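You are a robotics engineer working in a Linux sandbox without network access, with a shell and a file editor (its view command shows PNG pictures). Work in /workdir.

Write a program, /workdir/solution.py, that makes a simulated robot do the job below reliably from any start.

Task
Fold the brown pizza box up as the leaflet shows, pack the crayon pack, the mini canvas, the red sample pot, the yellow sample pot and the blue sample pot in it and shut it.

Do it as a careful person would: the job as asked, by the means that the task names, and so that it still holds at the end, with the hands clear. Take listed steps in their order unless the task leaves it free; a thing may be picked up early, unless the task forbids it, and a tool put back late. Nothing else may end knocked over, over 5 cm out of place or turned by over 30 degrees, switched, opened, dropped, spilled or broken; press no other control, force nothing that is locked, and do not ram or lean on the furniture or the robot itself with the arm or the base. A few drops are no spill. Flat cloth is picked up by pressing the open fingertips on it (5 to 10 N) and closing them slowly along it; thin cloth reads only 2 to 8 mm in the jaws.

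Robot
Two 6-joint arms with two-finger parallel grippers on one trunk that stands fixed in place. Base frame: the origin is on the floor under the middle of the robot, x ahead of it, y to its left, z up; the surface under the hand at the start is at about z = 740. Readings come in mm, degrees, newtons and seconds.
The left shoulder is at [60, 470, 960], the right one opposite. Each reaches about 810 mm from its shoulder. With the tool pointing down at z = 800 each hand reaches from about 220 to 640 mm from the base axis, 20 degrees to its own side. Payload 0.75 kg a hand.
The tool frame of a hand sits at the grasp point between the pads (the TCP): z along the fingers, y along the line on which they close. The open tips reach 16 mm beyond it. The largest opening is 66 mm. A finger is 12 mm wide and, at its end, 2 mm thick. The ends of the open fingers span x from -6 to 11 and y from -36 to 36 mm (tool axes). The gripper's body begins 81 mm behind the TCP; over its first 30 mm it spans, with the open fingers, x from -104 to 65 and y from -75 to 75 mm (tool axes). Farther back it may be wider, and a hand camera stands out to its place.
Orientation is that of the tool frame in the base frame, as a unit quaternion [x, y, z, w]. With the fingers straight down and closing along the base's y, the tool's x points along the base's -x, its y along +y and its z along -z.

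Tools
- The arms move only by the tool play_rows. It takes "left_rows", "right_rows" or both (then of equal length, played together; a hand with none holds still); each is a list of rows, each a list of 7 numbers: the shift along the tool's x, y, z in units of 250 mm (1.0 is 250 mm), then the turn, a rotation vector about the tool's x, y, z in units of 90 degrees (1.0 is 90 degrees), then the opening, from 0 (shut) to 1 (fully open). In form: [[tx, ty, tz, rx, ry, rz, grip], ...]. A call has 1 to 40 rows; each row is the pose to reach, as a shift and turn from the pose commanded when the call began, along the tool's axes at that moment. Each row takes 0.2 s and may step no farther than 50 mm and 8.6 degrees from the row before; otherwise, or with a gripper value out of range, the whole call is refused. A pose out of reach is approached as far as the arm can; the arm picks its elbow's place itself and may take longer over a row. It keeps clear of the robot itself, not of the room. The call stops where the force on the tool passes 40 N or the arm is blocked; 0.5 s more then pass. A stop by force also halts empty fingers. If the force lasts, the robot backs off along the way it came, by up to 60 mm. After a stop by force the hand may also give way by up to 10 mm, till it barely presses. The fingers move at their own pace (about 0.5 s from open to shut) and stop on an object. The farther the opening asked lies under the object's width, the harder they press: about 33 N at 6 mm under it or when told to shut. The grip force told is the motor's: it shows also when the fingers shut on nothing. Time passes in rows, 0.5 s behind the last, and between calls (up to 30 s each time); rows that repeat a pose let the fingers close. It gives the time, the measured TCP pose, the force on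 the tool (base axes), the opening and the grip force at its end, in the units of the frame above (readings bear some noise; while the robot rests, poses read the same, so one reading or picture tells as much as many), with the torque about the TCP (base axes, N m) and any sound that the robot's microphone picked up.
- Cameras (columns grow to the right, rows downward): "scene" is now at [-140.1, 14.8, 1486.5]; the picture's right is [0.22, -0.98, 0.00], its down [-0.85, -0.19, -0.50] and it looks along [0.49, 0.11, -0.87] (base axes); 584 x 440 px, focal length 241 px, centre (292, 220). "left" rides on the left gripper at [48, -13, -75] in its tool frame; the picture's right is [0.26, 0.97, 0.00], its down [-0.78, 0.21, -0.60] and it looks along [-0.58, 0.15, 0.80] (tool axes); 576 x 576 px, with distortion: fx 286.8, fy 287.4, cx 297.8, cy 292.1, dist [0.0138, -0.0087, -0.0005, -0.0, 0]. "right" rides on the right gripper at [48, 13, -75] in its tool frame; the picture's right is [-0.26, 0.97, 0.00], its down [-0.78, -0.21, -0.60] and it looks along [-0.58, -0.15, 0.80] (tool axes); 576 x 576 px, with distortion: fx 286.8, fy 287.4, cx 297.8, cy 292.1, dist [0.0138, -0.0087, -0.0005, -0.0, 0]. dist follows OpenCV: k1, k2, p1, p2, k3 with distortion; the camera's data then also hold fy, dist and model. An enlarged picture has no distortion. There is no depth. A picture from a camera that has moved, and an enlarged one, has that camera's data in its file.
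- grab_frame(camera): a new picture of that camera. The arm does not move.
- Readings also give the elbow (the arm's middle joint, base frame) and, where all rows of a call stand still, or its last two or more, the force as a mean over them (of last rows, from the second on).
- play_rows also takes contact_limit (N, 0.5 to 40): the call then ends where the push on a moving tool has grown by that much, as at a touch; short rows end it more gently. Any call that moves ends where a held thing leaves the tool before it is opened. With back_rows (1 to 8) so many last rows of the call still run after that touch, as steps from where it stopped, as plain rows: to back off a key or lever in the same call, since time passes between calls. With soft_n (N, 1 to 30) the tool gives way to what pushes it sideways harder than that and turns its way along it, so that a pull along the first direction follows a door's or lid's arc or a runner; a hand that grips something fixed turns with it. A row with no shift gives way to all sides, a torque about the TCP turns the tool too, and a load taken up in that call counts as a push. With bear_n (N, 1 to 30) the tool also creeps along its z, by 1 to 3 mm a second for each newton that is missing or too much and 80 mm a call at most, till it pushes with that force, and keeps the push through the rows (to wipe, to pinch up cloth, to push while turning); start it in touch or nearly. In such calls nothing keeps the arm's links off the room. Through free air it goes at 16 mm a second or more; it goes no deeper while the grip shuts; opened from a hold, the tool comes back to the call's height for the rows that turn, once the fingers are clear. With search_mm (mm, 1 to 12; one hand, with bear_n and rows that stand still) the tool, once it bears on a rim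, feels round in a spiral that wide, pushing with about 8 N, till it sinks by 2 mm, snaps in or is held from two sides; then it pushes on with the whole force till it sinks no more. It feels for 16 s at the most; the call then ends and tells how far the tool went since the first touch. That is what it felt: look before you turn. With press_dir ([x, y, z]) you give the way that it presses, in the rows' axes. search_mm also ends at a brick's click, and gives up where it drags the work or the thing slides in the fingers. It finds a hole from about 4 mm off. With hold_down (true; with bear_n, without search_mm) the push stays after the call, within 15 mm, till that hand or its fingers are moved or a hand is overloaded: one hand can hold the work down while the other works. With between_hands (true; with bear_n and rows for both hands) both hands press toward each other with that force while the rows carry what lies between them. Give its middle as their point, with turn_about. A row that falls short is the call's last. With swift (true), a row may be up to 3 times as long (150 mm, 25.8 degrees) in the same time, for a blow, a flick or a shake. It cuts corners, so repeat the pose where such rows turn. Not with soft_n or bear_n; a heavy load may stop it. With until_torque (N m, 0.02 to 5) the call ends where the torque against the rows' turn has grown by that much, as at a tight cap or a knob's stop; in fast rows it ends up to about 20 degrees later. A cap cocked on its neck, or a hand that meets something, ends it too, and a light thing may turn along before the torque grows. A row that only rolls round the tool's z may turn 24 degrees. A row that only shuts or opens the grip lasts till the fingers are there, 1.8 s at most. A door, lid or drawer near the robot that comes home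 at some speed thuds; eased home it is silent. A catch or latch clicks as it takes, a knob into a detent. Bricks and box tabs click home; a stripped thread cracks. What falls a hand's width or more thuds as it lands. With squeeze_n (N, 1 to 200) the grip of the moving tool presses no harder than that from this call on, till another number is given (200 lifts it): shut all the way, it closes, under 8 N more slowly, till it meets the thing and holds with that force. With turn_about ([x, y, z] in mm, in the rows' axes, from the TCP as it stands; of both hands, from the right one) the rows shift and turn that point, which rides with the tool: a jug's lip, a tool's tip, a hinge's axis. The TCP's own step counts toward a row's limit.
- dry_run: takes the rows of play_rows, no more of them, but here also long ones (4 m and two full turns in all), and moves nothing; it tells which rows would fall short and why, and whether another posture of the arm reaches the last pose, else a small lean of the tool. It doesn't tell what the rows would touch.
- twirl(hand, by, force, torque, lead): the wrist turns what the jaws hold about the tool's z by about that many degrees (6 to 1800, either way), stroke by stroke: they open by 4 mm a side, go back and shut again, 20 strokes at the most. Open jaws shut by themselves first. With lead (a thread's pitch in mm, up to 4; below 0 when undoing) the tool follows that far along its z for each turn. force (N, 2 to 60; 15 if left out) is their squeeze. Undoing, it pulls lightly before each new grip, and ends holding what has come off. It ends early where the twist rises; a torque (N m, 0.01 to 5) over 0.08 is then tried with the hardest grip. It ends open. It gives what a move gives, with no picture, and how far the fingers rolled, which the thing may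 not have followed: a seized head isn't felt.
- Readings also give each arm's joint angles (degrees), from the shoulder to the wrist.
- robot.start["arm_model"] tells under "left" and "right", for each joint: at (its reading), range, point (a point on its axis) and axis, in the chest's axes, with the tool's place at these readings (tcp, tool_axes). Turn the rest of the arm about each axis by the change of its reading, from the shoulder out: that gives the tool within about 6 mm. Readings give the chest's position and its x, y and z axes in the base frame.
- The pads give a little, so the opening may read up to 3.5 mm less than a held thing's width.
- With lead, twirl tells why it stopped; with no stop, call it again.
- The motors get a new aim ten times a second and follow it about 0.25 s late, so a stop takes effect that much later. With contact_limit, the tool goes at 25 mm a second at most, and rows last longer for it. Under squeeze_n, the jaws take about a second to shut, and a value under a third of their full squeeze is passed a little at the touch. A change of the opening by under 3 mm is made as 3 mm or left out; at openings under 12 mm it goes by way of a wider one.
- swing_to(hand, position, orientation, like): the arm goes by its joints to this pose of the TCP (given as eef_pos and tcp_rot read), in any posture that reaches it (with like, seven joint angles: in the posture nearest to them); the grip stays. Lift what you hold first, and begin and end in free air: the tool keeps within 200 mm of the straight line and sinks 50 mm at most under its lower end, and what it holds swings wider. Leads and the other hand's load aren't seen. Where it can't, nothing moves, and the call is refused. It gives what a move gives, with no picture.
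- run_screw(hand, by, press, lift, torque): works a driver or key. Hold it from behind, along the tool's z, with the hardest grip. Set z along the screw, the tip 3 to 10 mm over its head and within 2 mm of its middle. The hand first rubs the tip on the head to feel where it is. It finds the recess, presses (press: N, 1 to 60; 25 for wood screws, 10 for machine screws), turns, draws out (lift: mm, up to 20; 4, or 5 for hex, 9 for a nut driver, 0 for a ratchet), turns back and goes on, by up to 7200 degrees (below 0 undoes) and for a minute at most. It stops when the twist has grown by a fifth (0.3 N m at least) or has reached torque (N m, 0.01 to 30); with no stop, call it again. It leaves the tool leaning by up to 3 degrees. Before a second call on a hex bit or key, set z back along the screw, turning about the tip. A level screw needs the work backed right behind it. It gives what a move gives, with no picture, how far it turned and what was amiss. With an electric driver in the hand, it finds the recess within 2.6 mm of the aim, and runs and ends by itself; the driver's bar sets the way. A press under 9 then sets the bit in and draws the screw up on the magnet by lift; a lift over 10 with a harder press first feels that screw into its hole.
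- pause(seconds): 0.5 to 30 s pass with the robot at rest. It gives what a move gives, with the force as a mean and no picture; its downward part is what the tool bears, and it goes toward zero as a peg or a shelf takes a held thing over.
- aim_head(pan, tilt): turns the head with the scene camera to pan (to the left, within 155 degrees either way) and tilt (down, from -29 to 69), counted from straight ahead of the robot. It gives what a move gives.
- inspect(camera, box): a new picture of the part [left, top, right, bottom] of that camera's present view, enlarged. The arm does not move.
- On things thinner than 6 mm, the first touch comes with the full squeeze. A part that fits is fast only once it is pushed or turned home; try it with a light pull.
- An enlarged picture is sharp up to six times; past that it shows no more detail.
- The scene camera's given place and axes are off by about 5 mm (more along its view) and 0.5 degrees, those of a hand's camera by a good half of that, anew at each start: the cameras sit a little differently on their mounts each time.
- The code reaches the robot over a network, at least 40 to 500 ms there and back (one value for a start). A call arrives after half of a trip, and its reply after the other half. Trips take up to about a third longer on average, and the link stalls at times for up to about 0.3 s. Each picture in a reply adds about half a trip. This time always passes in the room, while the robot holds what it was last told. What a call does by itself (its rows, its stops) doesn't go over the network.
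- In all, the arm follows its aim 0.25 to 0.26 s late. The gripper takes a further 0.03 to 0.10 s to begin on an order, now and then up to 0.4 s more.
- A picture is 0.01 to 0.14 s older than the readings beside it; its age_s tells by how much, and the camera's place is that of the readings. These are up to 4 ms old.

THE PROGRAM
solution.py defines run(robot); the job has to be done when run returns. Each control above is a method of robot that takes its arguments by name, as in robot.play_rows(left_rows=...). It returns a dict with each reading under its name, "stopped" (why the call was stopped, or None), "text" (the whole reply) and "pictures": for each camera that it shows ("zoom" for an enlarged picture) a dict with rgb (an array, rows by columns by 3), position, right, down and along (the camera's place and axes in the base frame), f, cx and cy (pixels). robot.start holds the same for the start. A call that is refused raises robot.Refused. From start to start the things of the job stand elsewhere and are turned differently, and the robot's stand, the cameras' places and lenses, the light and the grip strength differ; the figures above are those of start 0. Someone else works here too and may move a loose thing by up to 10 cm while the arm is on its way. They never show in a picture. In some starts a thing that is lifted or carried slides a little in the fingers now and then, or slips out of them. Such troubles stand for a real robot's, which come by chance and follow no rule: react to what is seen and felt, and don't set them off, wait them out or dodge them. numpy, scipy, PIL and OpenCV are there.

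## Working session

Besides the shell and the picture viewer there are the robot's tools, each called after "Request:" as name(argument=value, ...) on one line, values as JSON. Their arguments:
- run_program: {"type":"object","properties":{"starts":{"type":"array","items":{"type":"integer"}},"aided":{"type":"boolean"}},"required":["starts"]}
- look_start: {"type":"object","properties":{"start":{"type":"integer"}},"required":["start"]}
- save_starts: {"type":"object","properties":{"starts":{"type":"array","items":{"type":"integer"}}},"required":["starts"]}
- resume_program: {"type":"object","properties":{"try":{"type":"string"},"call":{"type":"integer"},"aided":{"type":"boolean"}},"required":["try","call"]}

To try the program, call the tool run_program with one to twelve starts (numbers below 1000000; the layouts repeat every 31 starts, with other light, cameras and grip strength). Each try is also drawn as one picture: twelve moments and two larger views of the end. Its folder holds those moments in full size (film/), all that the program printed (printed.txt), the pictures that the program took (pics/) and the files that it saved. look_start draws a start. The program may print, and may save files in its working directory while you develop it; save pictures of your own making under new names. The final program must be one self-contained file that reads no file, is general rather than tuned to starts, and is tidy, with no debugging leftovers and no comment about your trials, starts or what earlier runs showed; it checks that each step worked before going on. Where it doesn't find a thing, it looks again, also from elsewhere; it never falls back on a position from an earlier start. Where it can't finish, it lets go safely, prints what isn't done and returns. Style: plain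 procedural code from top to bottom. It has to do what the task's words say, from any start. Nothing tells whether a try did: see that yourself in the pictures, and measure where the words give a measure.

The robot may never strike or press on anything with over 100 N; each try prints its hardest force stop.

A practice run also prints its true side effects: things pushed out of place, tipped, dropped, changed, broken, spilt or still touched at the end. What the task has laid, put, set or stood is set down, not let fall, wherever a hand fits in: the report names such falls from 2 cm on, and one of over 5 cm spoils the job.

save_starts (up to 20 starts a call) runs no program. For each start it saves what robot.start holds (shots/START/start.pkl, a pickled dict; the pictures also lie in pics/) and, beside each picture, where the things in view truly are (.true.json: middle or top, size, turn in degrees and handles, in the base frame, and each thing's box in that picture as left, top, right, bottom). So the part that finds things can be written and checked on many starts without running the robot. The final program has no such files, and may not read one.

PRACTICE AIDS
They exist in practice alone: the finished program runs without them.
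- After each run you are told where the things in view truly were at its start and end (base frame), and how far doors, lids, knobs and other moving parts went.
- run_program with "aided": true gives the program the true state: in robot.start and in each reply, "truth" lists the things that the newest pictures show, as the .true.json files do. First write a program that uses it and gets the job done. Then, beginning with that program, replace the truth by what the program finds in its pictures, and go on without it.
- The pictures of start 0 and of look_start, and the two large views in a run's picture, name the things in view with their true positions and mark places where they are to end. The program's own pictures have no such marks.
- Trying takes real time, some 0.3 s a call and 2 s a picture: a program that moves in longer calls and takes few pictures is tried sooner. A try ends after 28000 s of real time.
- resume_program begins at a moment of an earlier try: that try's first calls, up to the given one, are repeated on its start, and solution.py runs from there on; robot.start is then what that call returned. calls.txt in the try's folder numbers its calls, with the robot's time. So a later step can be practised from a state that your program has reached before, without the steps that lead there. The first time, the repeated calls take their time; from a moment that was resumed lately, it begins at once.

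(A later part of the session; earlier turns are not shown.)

```bash
cd /workdir; cat src/h_carry.py src/i_plan.py
```

```text
# ---------------------------------------------------------------- handling the things

SPOTS = {'crayon pack': (-27, -36), 'mini canvas': (-34, 38),
         'red sample pot': (52, -42), 'yellow sample pot': (54, 8), 'blue sample pot': (30, 50)}
TILTS = (0, 12, 24, 34, 44)
ALL_ROUND = np.arange(0, 360, 15)


def grasp_pose(place, R, height=0., gap=None):
    """The pose whose pads are about a thing at this place, or so much higher."""
    return vec(place[0], place[1], TABLE + 10 + height) - R @ vec(3, 0, 11), R, gap


def room_at(hand, place, R, height, gap, tree):
    """How clear the hand is there and above it; below zero where it cannot go."""
    least = 15.
    for rise in (0, 25, 65):
        p = grasp_pose(place, R, height + rise)[0]
        q = inverse(hand, p, R)
        if reach_left(hand, p, R) < 0 or joint_room(q) < 8 or q[4] < 10:
            return -1.
        points = arm_points(hand, q, gap)
        least = min(least, clearance(points, tree, 15), off_deck(points).min() - 5, points[2 * len(FINGER_SKIN):, 2].min() - TABLE)
    return least


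def best_axes(hand, place, yaws, tilt, height, gap, tree, least=5.):
    """The tool axes with this tilt that have the most room at a place, or None."""
    best = -np.inf, None
    for yaw in yaws:
        R = rz(yaw) @ frame(-UP, U) @ ry(-tilt)
        room = room_at(hand, place, R, height, gap, tree)
        if room >= least:
            merit = room - 0.03 * abs(inverse(hand, *grasp_pose(place, R, height)[:2])[5])
            best = max(best, (merit, R), key=lambda pair: pair[0])
    return best[1]


def grasp_axes(hand, name, place, tilt, play_room, tree, least=5.):
    yaws = ALL_ROUND if is_round(name) else (place[2], place[2] + 180)
    return best_axes(hand, place, yaws, tilt, 0, THINGS[name]['size'][0] + play_room, tree, least)


def plan_carry(name, start, places):
    """The hand, its axes for taking and for setting down, and the first of the places that it can serve."""
    for hand in HANDS[::-1]:
        tree = obstacles(hand, name)
        takes = [(tilt, grasp_axes(hand, name, start, tilt, 13, tree)) for tilt in TILTS]
        takes = [(tilt, take) for tilt, take in takes if take is not None]
        for place in itertools.islice(places(hand), 40) if takes else ():
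            for tilt, take in takes:
                put = grasp_axes(hand, name, place, tilt, 8, tree, 3)
                if put is not None:
                    return hand, take, put, place


def outline_of(name, place):
    points = thing_points(name, place)
    return points[points[:, 2] < TABLE + 1]


def fingers_at(name, place):
    """The room that the fingers take beside a thing, up to the height of the box's walls."""
    width = 10 if is_round(name) else THINGS[name]['size'][0] / 2
    return block((-width - 24, width + 24), (-22, 0, 22), (0,)) @ rz(place[2]).T + [place[0], place[1], TABLE]


def gap_to_others(name, place):
    points = outline_of(name, place)
    return min([distance_to(other, at, points).min() for other, at in S['things'].items() if other != name] + [99.])


def is_packed(name):
    return name in S['things'] and 'inner' in S['box'] and abs(in_box(outline_of(name, S['things'][name]))[:, :2]).max() < 82


def refresh_things():
    """Bring the places of the things on the table up to date, as far as the scene camera shows them."""
    seek([name for name in THINGS if name not in S['things']])
    names = [name for name in THINGS if not is_packed(name)]
    if names:
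        view = enlarge([vec(*S['things'][name][:2], TABLE) for name in names], 130)
        for name in names:
            others = [pair for pair in S['things'].items() if pair[0] != name]
            for within in (20, 130):
                place = spot(view, name, S['things'][name], within, 0, others)
                if place is not None:
                    S['things'][name] = place
                    break


def look_again(hand, name):
    """Look at a thing from the hand over it. Gives how far it is from where it was thought to be."""
    before = S['things'][name]
    view, others = grab(hand), [pair for pair in S['things'].items() if pair[0] != name]
    for within in (20, 130):
        place = spot(view, name, before, within, CARD * is_packed(name), others)
        if place is not None:
            S['things'][name] = place
            break
    else:
        seek([name])
        return 99.
    turned = 0 if is_round(name) else wrap(2 * (place[2] - before[2])) / 2
    S['things'][name][2] = before[2] + turned
    return max(norm(place[:2] - before[:2]), abs(turned))


def set_down(hand, name, place, R, floor):
    width = THINGS[name]['size'][0]
    move(hand, grasp_pose(place, R, floor + 15), step=12)
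    move(hand, grasp_pose(place, R, floor - 0.5) + (-UP,), step=5)
    st(hand, 'put')
    S['load'], S['things'][name] = None, vec(*place)
    move(hand, grasp_pose(place, R, floor - 0.5, width + 8))
    move(hand, grasp_pose(place, R, 25), step=10, rest=False)
    move(hand, grasp_pose(place, R, 65))


def carry(name, places, floor=0., over=25.):
    """Take a thing and set it down at the first of the places that can be served. Gives False if none can."""
    width = THINGS[name]['size'][0]
    for hand in HANDS:
        lift_off(hand)
    for _ in range(4):
        plan = plan_carry(name, S['things'][name], places)
        if plan is None:
            return False
        hand, take, put, place = plan
        before = S['things'][name]
        park(HANDS[hand == 'left'])
        travel(hand, *grasp_pose(before, take, 65 if is_packed(name) else 45, 66))
        if look_again(hand, name) < 8:
            break
    else:
        raise Hitch('the %s is not where it is looked for' % name)
    here = S['things'][name]
    take = rz(here[2] - before[2]) @ take
    move(hand, grasp_pose(here, take, 25, width + 13))
    steer(hand, grasp_pose(here, take, 0, width + 13) + (np.zeros(3),), 4)
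    height = pose(hand)[0][2] - grasp_pose(here, take)[0][2]
    if height < 5:
        move(hand, grasp_pose(here, take, 0, 0), squeeze_n=12)
    log('take', name, hand, 'height', height, 'width', opening(hand), 'tilt', np.degrees(np.arccos(-take[2, 2])), 'to', place)
    if abs(opening(hand) - width) > 5:
        del S['things'][name]
        raise Hitch('the %s is not in the fingers' % name)
    S['stowed'].discard(name)
    p, R = pose(hand)
    rise = 65 if is_packed(name) else 25
    S['load'] = (thing_points(name, S['things'].pop(name)) - p) @ R
    try:
        move(hand, grasp_pose(here, take, rise), step=10)
        travel(hand, *grasp_pose(place, put, over))
    except Hitch:
        if abs(opening(hand) - width) < 5:
            travel(hand, *grasp_pose(here, take, rise))
            set_down(hand, name, here, take, height)
        raise
    if abs(opening(hand) - width) > 5:
        raise Hitch('the %s has slipped from the fingers' % name)
    set_down(hand, name, place, put, floor + height)
    S['stowed'].add(name)
    look_again(hand, name)
    return True


def on_table(points, margin):
    near, right, left = S['table']
    low, high = points.min(0) - margin, points.max(0) + margin
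    return (near < low[0] and high[0] < S['leaflet'][0] + LEAFLET['size'][0] and right < low[1] and high[1] < left
            and off_leaflet(points).min() > margin)


def table_grid():
    return block(np.arange(250, 700, 12), np.arange(S['table'][1] + 26, S['table'][2] - 25, 12), (TABLE,))


def free_places(name, hand, room):
    """Places on the table within a hand's reach that the box leaves free, the handiest first."""
    grid, half = table_grid(), THINGS[name]['size'][0] / 2
    far, moved = norm((grid - shoulder(hand))[:, :2], axis=1), norm(grid[:, :2] - S['things'][name][:2], axis=1)
    cost = 0.5 * moved + 3 * np.maximum(far - 540, 0) + 2 * np.clip(half + 50 - room(grid), 0, 50)
    cost[(far < 250) | (far > 665) | (moved < 25) | (room(grid) < half + 12)] = np.inf
    for i in np.argsort(cost)[:np.isfinite(cost).sum()]:
        radial = heading(grid[i] - shoulder(hand)) - 90
        for yaw in (0,) if is_round(name) else (radial, radial - 35, radial + 35, 90):
            place = vec(*grid[i, :2], yaw)
            points = outline_of(name, place)
            if on_table(points, 12) and gap_to_others(name, place) > 22 and room(points, fingers_at(name, place)).min() > 12:
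                yield place


def midway_places(name, hand, onward):
    """Places on the table or on flat card from which the other hand can take a thing on to the onward places."""
    grid, tree = table_grid()[::3], obstacles(hand, name)
    far = np.max([norm((grid - shoulder(h))[:, :2], axis=1) for h in HANDS], 0)
    places = [vec(*grid[i, :2], yaw) for i in np.argsort(far) if far[i] < 640 for yaw in ((0,) if is_round(name) else (0, 90))]
    places = (place for place in places if abs(in_box(outline_of(name, place))[:, :2]).max(1).min() > 100
              and on_table(outline_of(name, place), 12) and clearance(thing_points(name, place), tree) > 22)
    return (place for place in itertools.islice(places, 12) if plan_carry(name, place, lambda h: onward(h) if h != hand else ()))


def bring(name, places, floor=0., over=25.):
    """Carry a thing to one of the places, by way of the other hand if need be."""
    return (carry(name, places, floor, over)
            or carry(name, lambda hand: midway_places(name, hand, places)) and carry(name, places, floor, over))


def slide(name):
    """Press on a thing that cannot be gripped where it is, and draw it to where it can."""
    here, top = S['things'][name], THINGS[name]['size'][2] - 5
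    shifts = block(np.arange(-150, 151, 15), np.arange(-150, 151, 15), (0,))
    for hand in HANDS[::-1]:
        tree = obstacles(hand, name)
        axes = [R for R in (best_axes(hand, here, ALL_ROUND, tilt, top, 0, tree, 8) for tilt in TILTS) if R is not None]
        for shift in sorted(shifts, key=norm)[1:] if axes else ():
            goal, beyond = here + shift, here + shift + 15 * unit(shift)
            if (on_table(outline_of(name, beyond), 3) and room_at(hand, beyond, axes[0], top, 0, tree) > 5
                    and all(clearance(thing_points(name, here + t * (beyond - here)), tree) > 5 for t in np.linspace(0.15, 1, 6))
                    and all(any(grasp_axes(hand, name, at, tilt, 13, tree) is not None for tilt in TILTS[:4]) for at in (goal, beyond))):
                park(HANDS[hand == 'left'])
                travel(hand, *grasp_pose(here, axes[0], top + 35, 66))
                log('slide', name, hand, here, shift)
                if look_again(hand, name) < 8:
                    here, push = S['things'][name], -6 * UP
                    move(hand, grasp_pose(here, axes[0], top + 10, 0), grasp_pose(here, axes[0], top - 1, 0) + (push,), step=6, squeeze_n=200)
                    move(hand, grasp_pose(beyond, axes[0], top - 1, 0) + (push + 2 * unit(shift),), step=6)
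                    S['things'][name] = beyond
                    move(hand, grasp_pose(beyond, axes[0], top + 5), grasp_pose(beyond, axes[0], top + 35, 66), step=10)
                    look_again(hand, name)
                return True
    return False


def can_grip(name):
    return any(grasp_axes(hand, name, S['things'][name], tilt, 13, obstacles(hand, name)) is not None for hand in HANDS[::-1] for tilt in TILTS)


def move_aside(name, *rooms):
    """Take a thing to a place that is free by the first of the rooms that has one."""
    if not can_grip(name):
        return slide(name)
    return any(bring(name, lambda hand: free_places(name, hand, room)) for room in rooms)


def places_in_box(name):
    """Free places on the box's floor, the thing's own spot first."""
    spots = block(np.arange(-60, 61, 6), np.arange(-60, 61, 6), (0,))
    spots = [vec(*SPOTS[name], 0)] + sorted(spots, key=lambda at: norm(at[:2] - SPOTS[name]))[:25 if not is_round(name) else None]
    places = [vec(*at_box(at)[:2], S['box']['yaw'] + 90) for at in spots]
    return [place for place in places if abs(in_box(outline_of(name, place))[:, :2]).max() < 75 and gap_to_others(name, place) > 5]


# ---------------------------------------------------------------- where the box should lie for each step

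STEPS = ('far side', 'near side', *EARS, 'front', 'roll', 'far wing', 'near wing', 'flap', 'back', 'pack', 'lid')
PLACES = np.arange(280, 501, 5.), np.arange(-80, 201, 5.), np.arange(-16, 17, 4.)
MOVE_COST, COST_PER = 1.5, vec(0.004, 0.004, 0.02)


def box_place():
    return vec(*[S['box'][k] for k in POSE])


def is_at(place):
    return abs((place - box_place()) * [1, 1, 2.5]).max() < 3.5


def ways_of(step):
    """The poses of each hand that bound the reach and the room that a step takes."""
    def pinned(name):
        return {PINS[name][0]: pin_way(name)}
    if step == 'front':
        return dict(left=pin_way('front of the base') + pin_way('base from the back'), right=edge_way(FOLDS[step]) + wall_way())
    if step in FOLDS:
        way = bend_way(FOLDS[step], 0)
        return dict(pinned(FOLDS[step].pin), left=edge_way(FOLDS[step]) + way[:3] + way[-4:])
    if step in EARS:
        return dict(pinned(EAR_PIN[EARS[step][1]]), **{HANDS[EARS[step][1] < 0]: ear_way(step)})
    if step == 'roll':
        return dict(pinned('base from the back'), right=roll_way() + ridge_way())
    if step == 'back':
        return dict(right=front_grip_way(), left=[wing_grip(0, 50, 80), wing_grip(0, 50), wing_grip(70, 0), behind(-300, 20)])
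    if step == 'pack':
        return dict(right=[tip((*SPOTS[name], 70), leaning(V + U * 0.7, 16 * is_round(name)) @ frame(-UP, V), 0, 50) for name in SPOTS])
    return dict(right=backstop_way() + [raised(cage(23, 214, 27), 60)] + tuck_way(), left=[behind(-300, 50), under_lid(86), on_lid(67, 85)])


def card_before(step):
    """The card's panels in the box's frame as they stand when a step begins."""
    done = STEPS[:STEPS.index(step)]
    box = {name: 90. for name in done + ('top', 'inner') * ('roll' in done) if name in PANELS}
    box.update({name: 40. for name in ('front', 'back') if name in done[-2:] and 'roll' not in done[-1:]})
    return [shape - TABLE * UP for shape in card_shapes(dict(box, x=0., y=0., yaw=0.))]


def footprint(shapes):
    """The distance from the shapes, on a grid in the box's frame with 2 mm cells."""
    mask = np.ones((500, 600), np.uint8)
    for shape in shapes:
        cv2.fillConvexPoly(mask, cv2.convexHull(np.round(shape[:, 1::-1] / 2 + 250).astype(np.int32)), 0)
    return 2 * cv2.distanceTransform(mask, cv2.DIST_L2, 5)


@functools.lru_cache(None)
def demands_of(step):
    """What a step takes, in the box's frame: the places of the wrists, of the hands and of the card, the points
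    that need the table under them, and the footprints of the card and of all that comes low over the table."""
    ways, card = ways_of(step), card_before(step)
    wrists = []
    for hand, way in ways.items():
        for p, R, _, *push in way:
            wrist = p - HAND * R[:, 2]
            wrists.append((hand, in_box(wrist), norm(wrist - shoulder(hand)) + reach_left(hand, p, R, -push[0][2] if push else 0)))
    hands = [in_box(hand_points(*point[:3])) for way in ways.values() for point in way]
    low = [points[points[:, 2] < 26] for points in hands if points[:, 2].min() < 26]
    hands = np.concatenate(hands)
    bearing = np.r_[hands[hands[:, 2] < 3], block((-60, 60), (-92 if step in ('roll', 'back', 'lid') else -45, 60), (0,))]
    return dict(wrists=wrists, hands=hands, card=np.concatenate(card), bearing=bearing, sliding=footprint(card), working=footprint(card + low))


def margins(step, places):
    """How much a step has to spare, in reach and in room, with the box at each of these places."""
    need, facing, result = demands_of(step), rz(S['leaflet'][2])[:, 0], np.zeros(len(places))
    for yaw in np.unique(places[:, 2]):
        Q, at = rz(yaw), places[places[:, 2] == yaw] * [1, 1, 0] + TABLE * UP
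        spare = [reach - norm(at + Q @ wrist - shoulder(hand), axis=1) for hand, wrist, reach in need['wrists']]
        solid = np.r_[need['hands'], need['card']] @ Q.T
        solid = solid[solid[:, 2] < LEAFLET['size'][2]]
        spare.append((vec(*S['leaflet'][:2], TABLE) - at) @ facing - (solid @ facing - LEAFLET['lean'] * solid[:, 2]).max() - 5)
        spare.append(at[:, 0] + (need['hands'][need['hands'][:, 2] < DECK[1] - TABLE + 10] @ Q[0]).min() - DECK[0])
        spare += [at[:, k] + (need['bearing'] @ Q[k]).min() - S['table'][k] - 4 for k in (0, 1)]
        result[places[:, 2] == yaw] = np.min(spare, 0)
    return result


def joints_allow(step):
    return all(joint_room(inverse(hand, p, R)) > 4 for hand, way in ways_of(step).items() for p, R, *_ in way)


def distance_from(distances, places, points):
    """How far each point lies from a footprint, for each of the box's places."""
    x, y = points[:, 0] - places[:, :1], points[:, 1] - places[:, 1:2]
    c, s = cos(places[:, 2:]), sin(places[:, 2:])
    u, v = np.round([c * x + s * y, c * y - s * x]).astype(int) // 2 + 250
    return distances[np.clip(u, 0, 499), np.clip(v, 0, 599)]


def plan_places(step):
    """The box's place for this step and for each later one, with as few and as short moves as may be."""
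    places = np.r_[[box_place()], block(*PLACES)]
    steps, to_go, onward = STEPS[STEPS.index(step):], [], 0.
    loose = np.reshape([at for name, at in S['things'].items() if not is_packed(name)], (-1, 3))

    def cost_of_move(start):
        return MOVE_COST + abs(places - start) @ COST_PER
    for later in steps[::-1]:
        spare = margins(later, places)
        cost = np.where(spare < 0, 4 - spare, 0) + 0.005 * np.clip(12 - spare, 0, 12) ** 2 + 0.0005 * (places[:, 2] + 6) ** 2
        cost[0] = (4 - spare[0]) * (spare[0] < 0) + 9 * (not joints_allow(later))
        cost += 0.15 * (distance_from(demands_of(later)['working'], places, loose) < 30).sum(1)
        cost += 0.01 * np.maximum(0, S['table'][1] + 70 - places[:, 1] - demands_of(later)['card'][:, 1].min())
        to_go.insert(0, cost + onward)
        moved = to_go[0][1:].reshape([len(axis) for axis in PLACES])
        for axis, rate in zip(PLACES, COST_PER):
            moved = (moved[..., None] + rate * abs(axis[:, None] - axis)[:, None, None]).min(0)
        onward = np.minimum(to_go[0], np.r_[(to_go[0] + cost_of_move(places[0])).min(), MOVE_COST + moved.ravel()])
    chosen, at = [], 0
    for costs in to_go:
        moved = costs + cost_of_move(places[at])
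        at = at if costs[at] <= moved.min() else moved.argmin()
        chosen.append(places[at])
    log('plan', step, box_place(), *[(s, p, round(margins(s, p[None])[0])) for s, p, o in zip(steps, chosen, [box_place()] + chosen) if (p != o).any()], 'least', round(min(margins(s, p[None])[0] for s, p in zip(steps, chosen))))
    return list(zip(steps, chosen))


def room_left_by(plan):
    """A function that gives how far points lie from where the box will slide and the fingers will work on it.
    Points for the fingers that are to take a thing count only against the box as it will stand for packing."""
    areas, before = [], box_place()
    for step, place in plan:
        areas.append((demands_of(step)['working'], place[None]))
        if (place != before).any():
            areas.append((demands_of(step)['sliding'], np.linspace(before, place, 12)))
        before = place

    def room(points, fingers=None):
        result = np.min([distance_from(distances, places, points).min(0) for distances, places in areas], 0)
        if fingers is not None:
            result = np.minimum(result, distance_from(demands_of('pack')['sliding'], before[None], fingers).min() + 6)
        return result
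    return room


def in_the_way(room):
    return [name for name, at in S['things'].items() if not is_packed(name) and room(outline_of(name, at)).min() < 6]


def free_fingers(name, room):
    """Move the neighbour that most hems a thing in."""
    gaps = {other: distance_to(other, at, fingers_at(name, S['things'][name])).min() for other, at in S['things'].items()
            if other != name and not is_packed(other)}
    return any(move_aside(other, room) for other in sorted(gaps, key=gaps.get) if gaps[other] < 15)


def clear_away(plan):
    """Move the things that are in the way of the plan's first step aside, if possible for good. Gives whether all are."""
    now, later = room_left_by(plan[:1]), room_left_by(plan)
    last_move = (plan[0][1] != box_place()).any() and all((place == plan[0][1]).all() for _, place in plan)
    hemmed_in = [name for name, at in S['things'].items() if last_move and not is_packed(name)
                 and later(outline_of(name, at), fingers_at(name, at)).min() <= 6]
    for _ in range(10):
        names = in_the_way(now)
        hemmed_in = [name for name in hemmed_in if name not in names]
        if not names:
            for name in hemmed_in:
                move_aside(name, later)
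            return True
        if not (any(move_aside(name, room) for room in (later, now) for name in names) or any(free_fingers(name, now) for name in names)):
            break
    return False


def drag(goal):
    """Slide the box to a place under the fingertips of both hands, or some of the way under the one that reaches it."""
    start = box_place()
    if angle_of('back') > 9:
        spots = dict(right=(-20,), left=())
    else:
        spots = dict(right=(-15,) if angle_of('front') > 3 else (-60, -175), left=sorted((230, 170, 120), key=lambda v: abs(norm(at_box((0, v, 0)) - shoulder('left')) - 520)))

    def on_card(v, place):
        return rz(place[2]) @ vec(0, v, 0) + [place[0], place[1], TABLE]
    holds, nothing = {}, cKDTree([[0, 0, 0]])
    for hand in HANDS:
        park(hand)
    for hand in HANDS[::-1]:
        tree = obstacles(hand)
        for v, tilt in [(v, tilt) for v in spots[hand] for tilt in TILTS[:4]]:
            yaws = [yaw for yaw in ALL_ROUND if room_at(hand, on_card(v, goal), rz(yaw) @ frame(-UP, U) @ ry(-tilt), -4, 0, nothing) > 8]
            R = best_axes(hand, on_card(v, start), yaws, tilt, -4, 0, tree, 10)
            if R is not None:
                holds[hand] = v, R
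                travel(hand, *grasp_pose(on_card(v, start), R, 65, 0))
                break
    if not holds:
        raise Hitch('neither hand can slide the box')
    check_unmoved()
    start = box_place()
    packed = {name: in_box(vec(*S['things'][name][:2], TABLE)) for name in THINGS if is_packed(name)}
    play({hand: trace(hand, [grasp_pose(on_card(v, start), R, z, 0) + (-f * UP,) for z, f in ((8, 0), (-4, 0), (-4, 6))], 8)
          for hand, (v, R) in holds.items()}, squeeze_n=200)
    level = {hand: np.clip(tip_now(hand, 0)[2] - 5, -7, 3) for hand in holds}
    for _ in range(7 if len(holds) > 1 else 1):
        here, under = box_place(), {hand: tip_now(hand, 0) for hand in holds}
        rest = (goal - here) * [1, 1, len(holds) - 1]
        if is_at(here + rest) or any(norm(under[hand][:2] - [0, holds[hand][0]]) > 30 for hand in holds):
            break
        path = np.linspace(here, here + rest / max(1, abs(rest / [70, 70, 10]).max()), 10)
        for place in path[1:]:
            place[0] -= max(0, 5 - off_leaflet(np.concatenate(card_shapes(dict(S['box'], **dict(zip(POSE, place)))))).min())
        tracks = {}
        for hand, (_, R) in holds.items():
            tips = [rz(place[2]) @ under[hand] + [place[0], place[1], 0] for place in path]
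            tracks[hand] = trace(hand, [grasp_pose(b + R @ vec(0, 0, -5), R, level[hand], 0) + (3 * unit(b - a + 1e-6) - 8 * UP,) for a, b in zip(tips, tips[1:])])
        play(tracks)
        S['box'].update(zip(POSE, path[-1]))
        observe()
    play({hand: trace(hand, [raised(pose(hand) + (0,), z) for z in (2, 70)], 12) for hand in holds})
    observe()
    log('dragged', list(holds), start, goal, box_place())
    for name, at in packed.items():
        S['things'][name] = vec(*at_box(at)[:2], S['things'][name][2] + S['box']['yaw'] - start[2])


def make_room(step):
    """Have the box where the step can be done, with nothing in the way."""
    for _ in range(8):
        refresh_things()
        plan = plan_places(step)
        goal = plan[0][1]
        if not clear_away(plan):
            goal = next((place for place in np.linspace(goal, box_place(), 12)[:-2] if not in_the_way(room_left_by([(step, place)]))), None)
            if goal is None:
                raise Hitch('things stay in the way of the box')
        elif is_at(goal):
            return
        drag(goal)
```

```bash
cd /workdir; cat src/c_see.py src/d_things.py; cat lg.sh tr.sh res.sh build.sh
```

```text
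# ---------------------------------------------------------------- the card

CARD = 1.6
NEAR, FAR = -1, 1
END = {NEAR: 'near', FAR: 'far'}


def mirrored(half):
    return half + [(-u, v) for u, v in half[::-1]]


def card_panels():
    """Each panel's parent, a point on its crease, the way it leads off and its outline, all in the flat blank."""
    panels = {
        'base': (None, None, None, mirrored([(91, -94.6), (91, 94.6)])),
        'front': ('base', (0, -94.6), (0, -1), mirrored([(90.5, -146.6), (90.5, -94.6)])),
        'top': ('front', (0, -146.6), (0, -1), mirrored([(89, -151.5), (89, -146.6)])),
        'inner': ('top', (0, -151.5), (0, -1),
                  mirrored([(32.5, -201), (34.5, -203), (65.5, -203), (67.5, -201), (85, -201), (88, -151.5)])),
        'back': ('base', (0, 94.6), (0, 1), mirrored([(90.5, 94.6), (90.5, 146.6)])),
        'lid': ('back', (0, 146.6), (0, 1), mirrored([(87.5, 146.6), (87.5, 328.8)])),
        'flap': ('lid', (0, 328.8), (0, 1), mirrored([(82.5, 328.8), (71.5, 373)]))}
    for s, end in END.items():
        def own(outline):
            return [(s * u, v) for u, v in outline][::s]
        panels[end + ' side'] = ('base', (91 * s, 0), (s, 0), own([(91, -92.2), (142.3, -92.2), (142.3, 92.2), (91, 92.2)]))
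        panels[end + ' front ear'] = (end + ' side', (0, -92.2), (0, -1),
                                      own([(92.5, -92.2), (92.5, -150.5), (131, -150.5), (141, -131), (141, -92.2)]))
        panels[end + ' back ear'] = (end + ' side', (0, 92.2), (0, 1),
                                     own([(92.5, 92.2), (141, 92.2), (141, 128.5), (131, 148), (92.5, 148)]))
        panels[end + ' wing'] = ('lid', (87.5 * s, 0), (s, 0),
                                 own([(87.5, 149), (96, 152), (105, 159), (114, 170), (123, 184), (131.5, 201),
                                      (131.5, 306.5), (87.5, 323.5)]))
    return panels


PANELS = card_panels()


def rim_points(outline, step=4.):
    """Points along an outline, and the outward direction at each."""
    points, outward = [], []
    corners = np.c_[outline, np.zeros(len(outline))]
    for a, b in zip(corners, np.roll(corners, -1, 0)):
        length = norm(b - a)
        if length > 7:
            for t in np.linspace(2.5, length - 2.5, int(length / step)):
                points.append(a + (b - a) * t / length)
                outward.append(np.cross(b - a, UP) / length)
    return np.array(points), np.array(outward)


RIMS = {name: rim_points(panel[3]) for name, panel in PANELS.items()}
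OWNER = np.concatenate([[name] * len(RIMS[name][0]) for name in PANELS])
BOUNDS = {name: ConvexHull(panel[3]).equations for name, panel in PANELS.items()}


def with_children(names):
    family = list(names)
    for name, panel in PANELS.items():
        if panel[0] in family:
            family.append(name)
    return family


def placements(box):
    """Axes and origin that take each panel from the flat blank to its place. The box is a dict of its
    x, y and yaw and of the angles of its creases."""
    placed = {'base': (rz(box['yaw']), vec(box['x'], box['y'], TABLE + CARD / 2))}
    for name, (parent, point, way, _) in list(PANELS.items())[1:]:
        R, t = placed[parent]
        if box.get(name):
            bend, point = turn(vec(way[1], -way[0], 0) * box[name]), vec(*point, 0)
            R, t = R @ bend, t + R @ (point - bend @ point)
        placed[name] = R, t
    return placed


def at_box(point):
    box = S['box']
    return rz(box['yaw']) @ vec(*point) + [box['x'], box['y'], TABLE]


def in_box(points):
    box = S['box']
    return (points - [box['x'], box['y'], TABLE]) @ rz(box['yaw'])


def card_shapes(box, names=PANELS):
    placed = placements(box)
    return [np.array(PANELS[n][3]) @ placed[n][0][:, :2].T + placed[n][1] for n in names]


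# ---------------------------------------------------------------- pictures

DECK = (175., 836.)


def block(xs, ys, zs):
    return np.array([(x, y, z) for x in xs for y in ys for z in zs], float)


BODY = [block((-24, 26), (-77, 77), (-72, -102)), block((20, 66), (-28, 28), (-68, -96)),
        block((-112, -20), (-28, 28), (-88, -142)), block((-38, 38), (-36, 36), (-100, -230))]
FINGER = np.r_[block((-4, 10), (0, 3), (16,)), block((-27, 32), (2, 26), (-46,)), block((-22, 24), (3, 29), (-75,))]


def hand_shapes(p, R, width):
    """Convex pieces that hold the two fingers and the gripper's body."""
    fingers = [(FINGER + [0, width / 2, 0]) * [1, s, 1] for s in (-1, 1)]
    return [piece @ R.T + p for piece in fingers + BODY]


def arm_shapes(hand, q, width):
    points, axes, p, R = chain(hand, q)
    ball = np.r_[26 * block((-1, 1), (-1, 1), (-1, 1)), 45 * np.eye(3), -45 * np.eye(3)]
    return hand_shapes(p, R, width) + [np.r_[a + ball, b + ball] for a, b in ((points[0], points[2]), (points[2], points[3]))]


def colour_of(picture):
    """The picture as a pinhole camera takes it, and that camera's matrix."""
    K = np.array([[picture['f'], 0, picture['cx']], [0, picture.get('fy', picture['f']), picture['cy']], [0, 0, 1]])
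    rgb = np.asarray(picture['rgb'], np.float32)
    if 'dist' in picture:
        maps = cv2.initUndistortRectifyMap(K, np.asarray(picture['dist'], float), None, K, rgb.shape[1::-1], cv2.CV_32FC1)
        rgb = cv2.remap(rgb, *maps, cv2.INTER_LINEAR, borderMode=cv2.BORDER_REPLICATE)
    return cv2.GaussianBlur(rgb, (0, 0), 0.8), K


def view_of(camera, picture):
    rgb, K = colour_of(picture)
    U, _, V = np.linalg.svd(np.c_[picture['right'], picture['down'], picture['along']])
    view = dict(camera=camera, rgb=rgb, K=K, brown=(rgb[..., 0] - rgb[..., 2]) / (rgb.sum(2) + 30), light=rgb.mean(2),
                given=(U @ V, np.array(picture['position'], float)),
                joints={h: read_joints(h) for h in HANDS}, width={h: opening(h) for h in HANDS})
    if camera in HANDS:
        p, R = forward(camera, view['joints'][camera])
        view['given'] = R.T @ view['given'][0], R.T @ (view['given'][1] - p)
    locate(view, S['offset'], S['mount'])
    view['hidden'] = hidden_in(view)
    return view


def locate(view, offset, mount):
    """Put the view's camera where the calibration has it."""
    camera = view['camera']
    R, t = view['given']
    R, t = R @ turn(mount[camera][:3]), t + mount[camera][3:]
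    if camera in HANDS:
        p, Q = forward(camera, view['joints'][camera] + offset[camera])
        R, t = Q @ R, p + Q @ t
    view['R'], view['t'] = R, t


def project(view, points):
    local = (points - view['t']) @ view['R']
    return (local / np.maximum(local[..., 2:], 1e-3)) @ view['K'][:2].T


def rays_through(view, pixels):
    return np.c_[pixels, np.ones(len(pixels))] @ np.linalg.inv(view['K']).T @ view['R'].T


def on_level(view, pixels, z):
    """Where the rays through these pixels meet a level plane."""
    rays = rays_through(view, pixels)
    return view['t'] + rays * (z - view['t'][2]) / np.minimum(rays[:, 2:], -1e-3)


def paint(view, shapes, solid=False, shrink=1):
    """Mask of flat outlines, or of the hulls of point sets."""
    rows, columns = view['light'].shape
    mask = np.zeros((rows // shrink, columns // shrink), np.uint8)
    for shape in shapes:
        depth = (shape - view['t']) @ view['R'][:, 2] - 8
        if depth.min() < 0:
            count = len(shape)
            pairs = [(i, j) for i in range(count) for j in range(count)] if solid else [(i, (i + 1) % count) for i in range(count)]
            kept = []
            for i, j in pairs:
                if depth[i] >= 0:
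                    kept.append(shape[i])
                if depth[i] * depth[j] < 0:
                    kept.append(shape[i] + (shape[j] - shape[i]) * depth[i] / (depth[i] - depth[j]))
            if not kept:
                continue
            shape = np.array(kept)
        outline = np.round(((project(view, shape) + 0.5) / shrink - 0.5) * 8).astype(np.int32)
        cv2.fillPoly(mask, [cv2.convexHull(outline) if solid else outline], 1, shift=3)
    return mask


def hidden_in(view):
    """Where the robot's own parts may hide the table."""
    shapes = [block((-100, DECK[0]), (-700, 700), (DECK[1], DECK[1] - 30))]
    for h in HANDS:
        pieces = arm_shapes(h, view['joints'][h] + S['offset'][h], view['width'][h])
        shapes += pieces[:2] if h == view['camera'] else pieces
    size = 17 if view['camera'] in HANDS else int(view['K'][0, 0] / 130) * 2 + 3
    return cv2.dilate(paint(view, shapes, True), np.ones((size, size), np.uint8))


def sample(image, pixels, outside=None):
    x, y = pixels[..., 0].astype(np.float32), pixels[..., 1].astype(np.float32)
    if outside is None:
        return cv2.remap(image, x, y, cv2.INTER_LINEAR, borderMode=cv2.BORDER_REPLICATE)
    return cv2.remap(image, x, y, cv2.INTER_NEAREST, borderMode=cv2.BORDER_CONSTANT, borderValue=outside)


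def rim_in_place(box):
    """The rim points of all panels, with the outward direction and the panel's normal at each."""
    placed = placements(box)
    points = np.concatenate([RIMS[n][0] @ R.T + t for n, (R, t) in placed.items()])
    outward = np.concatenate([RIMS[n][1] @ R.T for n, (R, t) in placed.items()])
    normal = np.concatenate([np.tile(R[:, 2], (len(RIMS[n][0]), 1)) for n, (R, t) in placed.items()])
    return points + 0.3 * outward, outward, normal


def first_hit(view, box, pixels):
    """Depth and normal of the nearest panel behind each pixel."""
    rays = rays_through(view, pixels)
    depth, normal = np.full(len(rays), np.inf), np.zeros((len(rays), 3))
    for name, (R, t) in placements(box).items():
        eye, way = (view['t'] - t) @ R, rays @ R
        far = -eye[2] / (way[:, 2] + 1e-12)
        flat = eye[:2] + far[:, None] * way[:, :2]
        hit = (far > 0) & (far < depth) & (flat @ BOUNDS[name][:, :2].T < -BOUNDS[name][:, 2]).all(1)
        depth[hit], normal[hit] = far[hit], R[:, 2]
    return depth, normal


def edge_profiles(view, box, reach):
    """For each rim point that should show as an edge, how much of an edge the picture has across it, up to
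    reach pixels to either side. Against the table the card is browner; against itself it is shaded differently."""
    points, outward, normal = rim_in_place(box)
    at = project(view, points)
    along = project(view, points + 0.3 * np.cross(normal, outward)) - at
    length = norm(along, axis=1)
    across = along[:, ::-1] * [1, -1] / (length[:, None] + 1e-9)
    across *= np.sign(((project(view, points + 0.3 * outward) - at) * across).sum(1))[:, None]
    shift = normal * CARD / 2 * np.sign(((project(view, points + normal) - at) * across).sum(1))[:, None]
    at = project(view, points + shift)
    around = at[:, None] + across[:, None] * vec(0, 3, 6, -3)[:, None]
    own_depth = (points - view['t']) @ view['R'][:, 2]
    index = np.flatnonzero((sample(view['hidden'], around, 1) == 0).all(1) & (own_depth > 30))
    depth, behind = first_hit(view, box, around[index].reshape(-1, 2))
    depth, behind = depth.reshape(-1, 4), behind.reshape(-1, 4, 3)
    outline = np.isinf(depth[:, 1:3]).all(1)
    inner = np.isfinite(depth[:, 1:3]).all(1) & (abs((behind[:, 1] * behind[:, 3]).sum(1)) < 0.9)
    shows = (depth[:, 0] > own_depth[index] - 4) & np.isfinite(depth[:, 3]) & (outline | inner)
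    index, outline = index[shows], outline[shows]
    steps = np.arange(-reach - 1.5, reach + 1.6, 0.5)
    strength = np.zeros((len(index), len(steps) - 6))
    if len(index):
        line = at[index, None] + across[index, None] * steps[:, None]
        brown, light, hidden = sample(view['brown'], line), sample(view['light'], line), sample(view['hidden'], line, 1)
        browner = (brown[:, :-6] - brown[:, 6:]) * (light[:, 6:] > 0.6 * light[:, :-6]) / 0.07
        shaded = abs(np.log((light[:, :-6] + 5) / (light[:, 6:] + 5))) / 0.2
        strength = np.where(outline[:, None], browner, shaded) * (hidden[:, :-6] + hidden[:, 6:] == 0)
    return dict(index=index, outline=outline, shift=shift[index], at=at[index], across=across[index],
                span=np.minimum(length[index] * 13, 6), steps=steps[3:-3], strength=strength)


def match_edges(view, box, reach, among=None):
    """Find the card's edges near the expected ones. Gives the rim points' numbers, their shifts to the face that
    makes the edge, the pixels found and the directions searched, scaled by their weight."""
    e = edge_profiles(view, box, reach)
    wanted = np.ones(len(e['index']), bool) if among is None else among[e['index']]
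    view['expected'] = (wanted & e['outline']).sum()
    strength = e['strength']
    best, peak = strength.argmax(1), strength.max(1)
    weight = np.clip(strength - 0.6 * peak[:, None], 0, None) * (abs(np.arange(len(e['steps'])) - best[:, None]) < 5)
    found = e['at'] + e['across'] * ((weight * e['steps']).sum(1) / (weight.sum(1) + 1e-9))[:, None]
    good = wanted & (peak > 0.5)
    return e['index'][good], e['shift'][good], found[good], (e['across'] * np.where(e['outline'], 1, 0.4)[:, None])[good]


def misfit(view, points, match):
    index, shift, found, across = match
    return ((project(view, points[index] + shift) - found) * across).sum(1)


def solve(residuals, x, prior, spread, scale, rounds=3):
    """Robust least squares with a prior. Gives the solution, its covariance and the residuals."""
    x = np.array(x, float)
    for k in range(rounds):
        r = residuals(x)
        if k == 0:
            J = np.array([(residuals(x + step) - r) / 0.01 for step in 0.01 * np.eye(len(x))]).T
        weight = 1 / (1 + (r / scale) ** 2) ** 2 / (2 * scale) ** 2
        information = J.T @ (J * weight[:, None]) + np.diag(1 / spread ** 2)
        x -= np.linalg.solve(information, J.T @ (weight * r) + (x - prior) / spread ** 2)
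    return x, np.linalg.inv(information), residuals(x)


GRID = 4.
GRID_X, GRID_Y = np.arange(-150, 1100, GRID), np.arange(-650, 1100, GRID)
POSE = ('x', 'y', 'yaw')


def from_above(view, image, xs, ys, z=TABLE):
    """The picture laid out on a level plane, and where that plane is seen."""
    points = np.stack(np.meshgrid(xs, ys, [z], indexing='ij'), -1)[:, :, 0]
    pixels = project(view, points)
    return sample(image, pixels), sample(view['hidden'], pixels, 1) == 0


def slopes(image):
    return np.dstack(np.gradient(image)).astype(np.float32)


def search_card(view, box, turns, within=2000., blur=1.5):
    """The box moved and turned to where its silhouette fits the brown edges best."""
    brown, seen = from_above(view, view['brown'], GRID_X, GRID_Y)
    edges = slopes(cv2.GaussianBlur(brown, (0, 0), 0.8))
    strength = norm(edges, axis=2, keepdims=True)
    edges *= np.minimum(strength, 0.025) / (strength + 1e-6) * cv2.erode(seen.astype(np.uint8), np.ones((5, 5), np.uint8))[..., None]
    best = -1, box
    for extra in turns:
        turned = dict(box, yaw=box['yaw'] + extra)
        shadows = [view['t'][:2] + (s - view['t'])[:, :2] * (TABLE - view['t'][2]) / (s - view['t'])[:, 2:] for s in card_shapes(turned)]
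        low = np.concatenate(shadows).min(0) - 20
        mask = np.zeros(((np.concatenate(shadows).max(0) + 20 - low) / GRID).astype(int), np.uint8)
        for shadow in shadows:
            cv2.fillPoly(mask, [np.round((shadow - low)[:, ::-1] / GRID * 8).astype(np.int32)], 1, shift=3)
        score = cv2.matchTemplate(edges, slopes(cv2.GaussianBlur(mask.astype(np.float32), (0, 0), blur)), cv2.TM_CCORR)
        dx, dy = GRID_X[:score.shape[0]] - low[0], GRID_Y[:score.shape[1]] - low[1]
        score *= np.hypot(dx[:, None], dy) < within
        i, j = np.unravel_index(score.argmax(), score.shape)
        if score[i, j] > best[0]:
            best = score[i, j], dict(turned, x=box['x'] + dx[i], y=box['y'] + dy[j])
    return best[1]


def match_freely(view, box, reaches):
    """Match the outline while the camera may be anywhere near its place. Gives the match, or None if it is poor."""
    R, t = view['R'], view['t']
    points = rim_in_place(box)[0]
    middle = vec(box['x'], box['y'], TABLE)

    def residuals(x):
        view['R'], view['t'] = turn(x[:3]) @ R, middle + turn(x[:3]) @ (t - middle) + x[3:]
        return misfit(view, points, match)
    x = np.zeros(6)
    for reach in reaches:
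        match = match_edges(view, box, reach)
        if len(match[0]) < 30:
            break
        x, _, r = solve(residuals, x, 0 * x, vec(3, 3, 3, 15, 15, 15), max(0.5, reach / 4))
    view['R'], view['t'] = R, t
    if len(match[0]) < 30 or (abs(r) < 0.8).sum() < max(50, 0.55 * view['expected']):
        return None
    return [part[abs(r) < 1] for part in match]


def grab(camera):
    return view_of(camera, call('grab_frame', camera=camera)['pictures'][camera])


def enlarge(points, margin=25.):
    """An enlarged picture from the scene camera that shows these points."""
    whole = S['whole']
    locate(whole, S['offset'], S['mount'])
    pixels = project(whole, (np.asarray(points)[:, None] + block((-margin, margin), (-margin, margin), (0,))).reshape(-1, 3))
    size = vec(*whole['light'].shape[::-1])
    span = size * np.clip((np.ptp(pixels, axis=0) / size).max(), 1 / 6, 1)
    low = np.clip((pixels.min(0) + pixels.max(0) - span) / 2, 0, size - span)
    reply = call('inspect', camera='scene', box=[int(round(a)) for a in (*low, *(low + span))])
    return view_of('scene', reply['pictures']['zoom'])


def fit_box(views, box, spreads, reaches, among=None):
    """Fit the box's figures named in spreads. Gives the box, the share of its outline found and how sure the fit is."""
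    names = list(spreads)
    prior = vec(*[box.get(n, 0.) for n in names])

    def residuals(x):
        points = rim_in_place(dict(box, **dict(zip(names, x))))[0]
        return np.concatenate([misfit(view, points, match) for view, match in zip(views, matches)])
    x = prior
    for reach in reaches:
        box = dict(box, **dict(zip(names, x)))
        matches = [match_edges(view, box, reach * (1 if view['camera'] == 'scene' else 1.5), among) for view in views]
        x, covariance, r = solve(residuals, x, prior, vec(*spreads.values()), max(0.8, reach / 3))
    on_outline = np.concatenate([norm(match[3], axis=1) > 0.7 for match in matches])
    share = (on_outline & (abs(r) < 2)).sum() / max(30, sum(view['expected'] for view in views))
    return dict(box, **dict(zip(names, x))), share, np.sqrt(np.diag(covariance))


def agreement(views, box):
    total = 0
    for view in views:
        e = edge_profiles(view, box, 1.5 if view['camera'] == 'scene' else 3)
        total += (e['span'] * (np.clip(e['strength'].max(1), 0, 1) - np.where(e['outline'], 0.55, 0.4))).sum()
    return total


def measure_box(views, box, loose, stray):
    if stray:
        box = search_card(views[0], box, range(-int(4 + stray / 6), int(5 + stray / 6), 2), stray, 0.8)
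    place = dict(x=10., y=10., yaw=3.)
    box = fit_box(views, box, place, (8, 5, 3), ~np.isin(OWNER, with_children(loose)))[0]
    for name in loose * min(2, len(loose)):
        box[name] = max(np.arange(0, 125, 2.5), key=lambda angle: agreement(views, dict(box, **{name: angle})))
    bent = {name: 2. for name in PANELS if box.get(name)}
    return fit_box(views, box, dict(place, **bent), (4, 3, 3))


# ---------------------------------------------------------------- the things, the leaflet and the table

GREY, GREEN, TEAL, CARDBOARD = (0, 0), (-0.35, -0.1), (-0.9, 0.05), (0.25, -0.35)
RED, ORANGE, YELLOW, BLUE, VIOLET = (0.7, 0.05), (0.45, -0.4), (0.15, -0.7), (-0.25, 0.6), (0.15, 0.55)
STRIPES = [(x - 3.2, x + 3.2, -39, 17, hue) for x, hue in
           zip(np.linspace(-17, 17, 6), (RED, ORANGE, YELLOW, (-0.5, -0.3), BLUE, VIOLET))]
THINGS = {
    'crayon pack': dict(size=(50, 92, 17), look=(50, 92, GREEN, STRIPES)),
    'mini canvas': dict(size=(51, 76, 16), look=(57, 82, GREY, [
        (-25.5, 25.5, -38, 38, (0.55, -0.35)), (-25.5, 25.5, -18, -2, (-0.55, 0)), (-25.5, 25.5, -2, 24, (0.2, -0.55))])),
    'red sample pot': dict(size=(34, 34, 19), look=(30, 30, GREY, [(10.7, RED)])),
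    'yellow sample pot': dict(size=(34, 34, 19), look=(30, 30, GREY, [(10.7, YELLOW)])),
    'blue sample pot': dict(size=(34, 34, 19), look=(30, 30, GREY, [(10.7, BLUE)]))}
LEAFLET = dict(size=(180, 420, 265), lean=0.53, drawn_at=45.,
               look=(110, 400, GREY, [(-40, 40, -137, -69, CARDBOARD), (-30, 30, 62, 144, CARDBOARD)]))


def is_round(name):
    return 'pot' in name


def print_of(look, cell):
    """Hues (log red over green, log blue over green) of a print: a ground with discs and rectangles on it."""
    width, length, ground, patches = look
    x, y = [(np.arange(4 * round(size / cell)) - 2 * round(size / cell) + 0.5) * cell / 4 for size in (width, length)]
    x, y = np.meshgrid(x, y, indexing='ij')
    hues = np.tile(np.float32(ground), x.shape + (1,))
    for *shape, hue in patches:
        hues[np.hypot(x, y) < shape[0] if len(shape) == 1 else (x > shape[0]) & (x < shape[1]) & (y > shape[2]) & (y < shape[3])] = hue
    return cv2.GaussianBlur(cv2.resize(hues, None, fx=0.25, fy=0.25, interpolation=cv2.INTER_AREA), (0, 0), 0.7)


def find_print(view, look, z, middle, within, turns, cell, allowed=None):
    """Where on a level plane the picture is most like a print. Gives the likeness, the place and the turn."""
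    if 'hues' not in view:
        logs = np.log(view['rgb'] + 12)
        view['hues'] = np.dstack([logs[..., 0] - logs[..., 1], logs[..., 2] - logs[..., 1]])
    wanted = print_of(look, cell)
    count = int(within / cell)
    xs, ys = [(np.arange(size + 2 * count) - count - (size - 1) / 2) * cell for size in wanted.shape[:2]]
    grid = np.stack(np.meshgrid(xs, ys, [0.], indexing='ij'), -1)[:, :, 0]
    shifts = np.stack(np.meshgrid(*[np.arange(-count, count + 1) * cell] * 2, [0.], indexing='ij'), -1)[:, :, 0]
    origin, best = vec(middle[0], middle[1], z), (0., vec(*middle[:2]), 0.)
    for yaw in turns:
        pixels = project(view, grid @ rz(yaw).T + origin)
        hues = sample(view['hues'], pixels, 0) if cell > 2.5 else sample(view['hues'], pixels)
        hues[sample(view['hidden'], pixels, 1) > 0] = 0
        score = cv2.matchTemplate(hues, wanted, cv2.TM_CCOEFF_NORMED)
        score *= np.clip(cv2.matchTemplate(hues, wanted, cv2.TM_CCOEFF) / wanted.var((0, 1)).sum() / wanted[..., 0].size / 0.12, 0, 1)
        places = shifts @ rz(yaw).T + origin
        if allowed:
            score *= allowed(places)
        i, j = np.unravel_index(score.argmax(), score.shape)
        if score[i, j] > best[0]:
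            best = float(score[i, j]), places[i, j, :2], float(yaw)
    return best


def distance_to(name, place, points):
    """How far level points lie outside a thing that stands at this place."""
    local = (points[..., :2] - place[:2]) @ rz(place[2])[:2, :2]
    half = vec(*THINGS[name]['size'][:2]) / 2
    if is_round(name):
        return norm(local, axis=-1) - half[0]
    beyond = abs(local) - half
    return norm(np.maximum(beyond, 0), axis=-1) + np.minimum(beyond.max(-1), 0)


def spot(view, name, middle, within, lift=0., others=()):
    """A thing's x, y and turn, or None if it is not seen within that distance of the middle."""
    look, z = THINGS[name]['look'], TABLE + THINGS[name]['size'][2] + lift

    def allowed(places):
        return np.all([distance_to(other, place, places) > 8 for other, place in others], axis=0)
    turns = [0.] if is_round(name) else np.arange(0, 360, 10.)
    score, at, yaw = find_print(view, look, z, middle, within, turns, 2 if is_round(name) else 3, allowed if others else None)
    for step, cell in ((2.5, 1.5), (0.7, 0.6)):
        score, at, yaw = find_print(view, look, z, at, 3 * cell, [0.] if is_round(name) else yaw + step * np.arange(-3, 4), cell)
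    log('spot', view['camera'], name, score, at, yaw)
    return vec(*at, yaw) if score > (0.8 if is_round(name) else 0.7) else None


def find_leaflet(view):
    """The middle of the leaflet's foot and its turn, from the two drawings in its bottom row."""
    z = TABLE + LEAFLET['drawn_at']
    score, at, yaw = find_print(view, LEAFLET['look'], z, (650, 200), 330, np.arange(-16, 17, 2.), 4)
    score, at, yaw = find_print(view, LEAFLET['look'], z, at, 8, yaw + np.arange(-2, 2.1, 0.5), 2)
    log('leaflet', score)
    return vec(*(at - rz(yaw)[:2, 0] * LEAFLET['drawn_at'] * LEAFLET['lean']), yaw + 1.5) if score > 0.6 else None


def find_table(view):
    """The table's near edge (x) and its right and left edges (y), or the limits of what is known of it."""
    def edge(light, seen, positions, default):
        step = np.where(seen[4:] & seen[:-4], np.log((light[4:] + 5) / (light[:-4] + 5)), np.nan)
        step = vec(*[np.nanpercentile(row, 65) if np.isfinite(row).sum() > 20 else 0 for row in step])
        return positions[2:-2][step.argmax()] if step.max() > 0.3 else default
    card, xs, ends = np.concatenate(card_shapes(S['box'])), np.arange(250, 520, 2.), []
    for way, default in ((-1, card[:, 1].min() - 150), (1, card[:, 1].max())):
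        ys = S['box']['y'] + way * np.arange(650, 100, -2.)
        light, seen = from_above(view, view['light'], xs, ys)
        ends.append(edge(light.T, seen.T, ys, default))
    xs, ys = np.arange(150, S['box']['x'], 2.), np.arange(ends[0] + 10, ends[1] - 10, 4.)
    light, seen = from_above(view, view['light'], xs, ys)
    near = max(edge(light, seen, xs, 0.), xs[(seen.mean(1) > 0.4).argmax()] - 8)
    return (min(near, card[:, 0].min()), *ends)
#!/bin/bash
# lg.sh run from to : log
d=$(ls -d /workdir/runs/$1 /workdir/runs/$1* 2>/dev/null | head -1); awk -v a=${2:-0} -v b=${3:-99999} '{n=substr($1,2)+0} n>=a&&n<=b' $d/log.txt | grep -v "spot scene\| view \|leaflet 0" | sed 's/  */ /g; s/\.0\b//g; s/front ear/fe/g; s/back ear/be/g; s/ [fn][a-z]* [fb]e=(-\?0 -[0-9.]*)//g; s/{[fn][a-z]* [fb]e=(-\?0 -[0-9.]*)/{/; s/ {}//; s/ share//' | grep -v "${X:-XXXX}" | cut -c1-${W:-200}
#!/bin/bash
# tr.sh run from to : trace
d=$(ls -d /workdir/runs/$1 /workdir/runs/$1* 2>/dev/null | head -1); awk -v a=${2:-0} -v b=${3:-99999} '/^#/{n=substr($1,2)+0; if(line!="")print line; line=""; on=(n>=a&&n<=b)} on{line=line $0} END{print line}' $d/trace.txt | sed 's/  */ /g; s/ play / /; s/{} //; s/\.0\b//g; s/front ear/fe/g; s/back ear/be/g'
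#!/bin/bash
# res.sh folder number step [last step] : build a program that goes on with the job from a step
cd /workdir; cat > /tmp/res_main.py <<EOT

_insist, _begin, _state = insist, begin, dict(on=False)
def insist(step, *a, **k):
    _state['on'] |= step == '$3'
    if _state['on']: _insist(step, *a, **k)
    if step == '$4': raise GiveUp('enough')
def get_ready():
    restore(S['robot'], '$1', $2)
EOT
./build.sh /tmp/res_main.py; echo "resume $1 call $(($2-1))"
#!/bin/bash
# build.sh [main] : development build with logging
cd /workdir; ./mk.sh src/a_base.py src/b_move.py src/c_see.py src/d_things.py src/e_clear.py src/f_look.py src/g_fold.py src/h_carry.py src/i_plan.py src/j_main.py src/dbg.py "$@"
```

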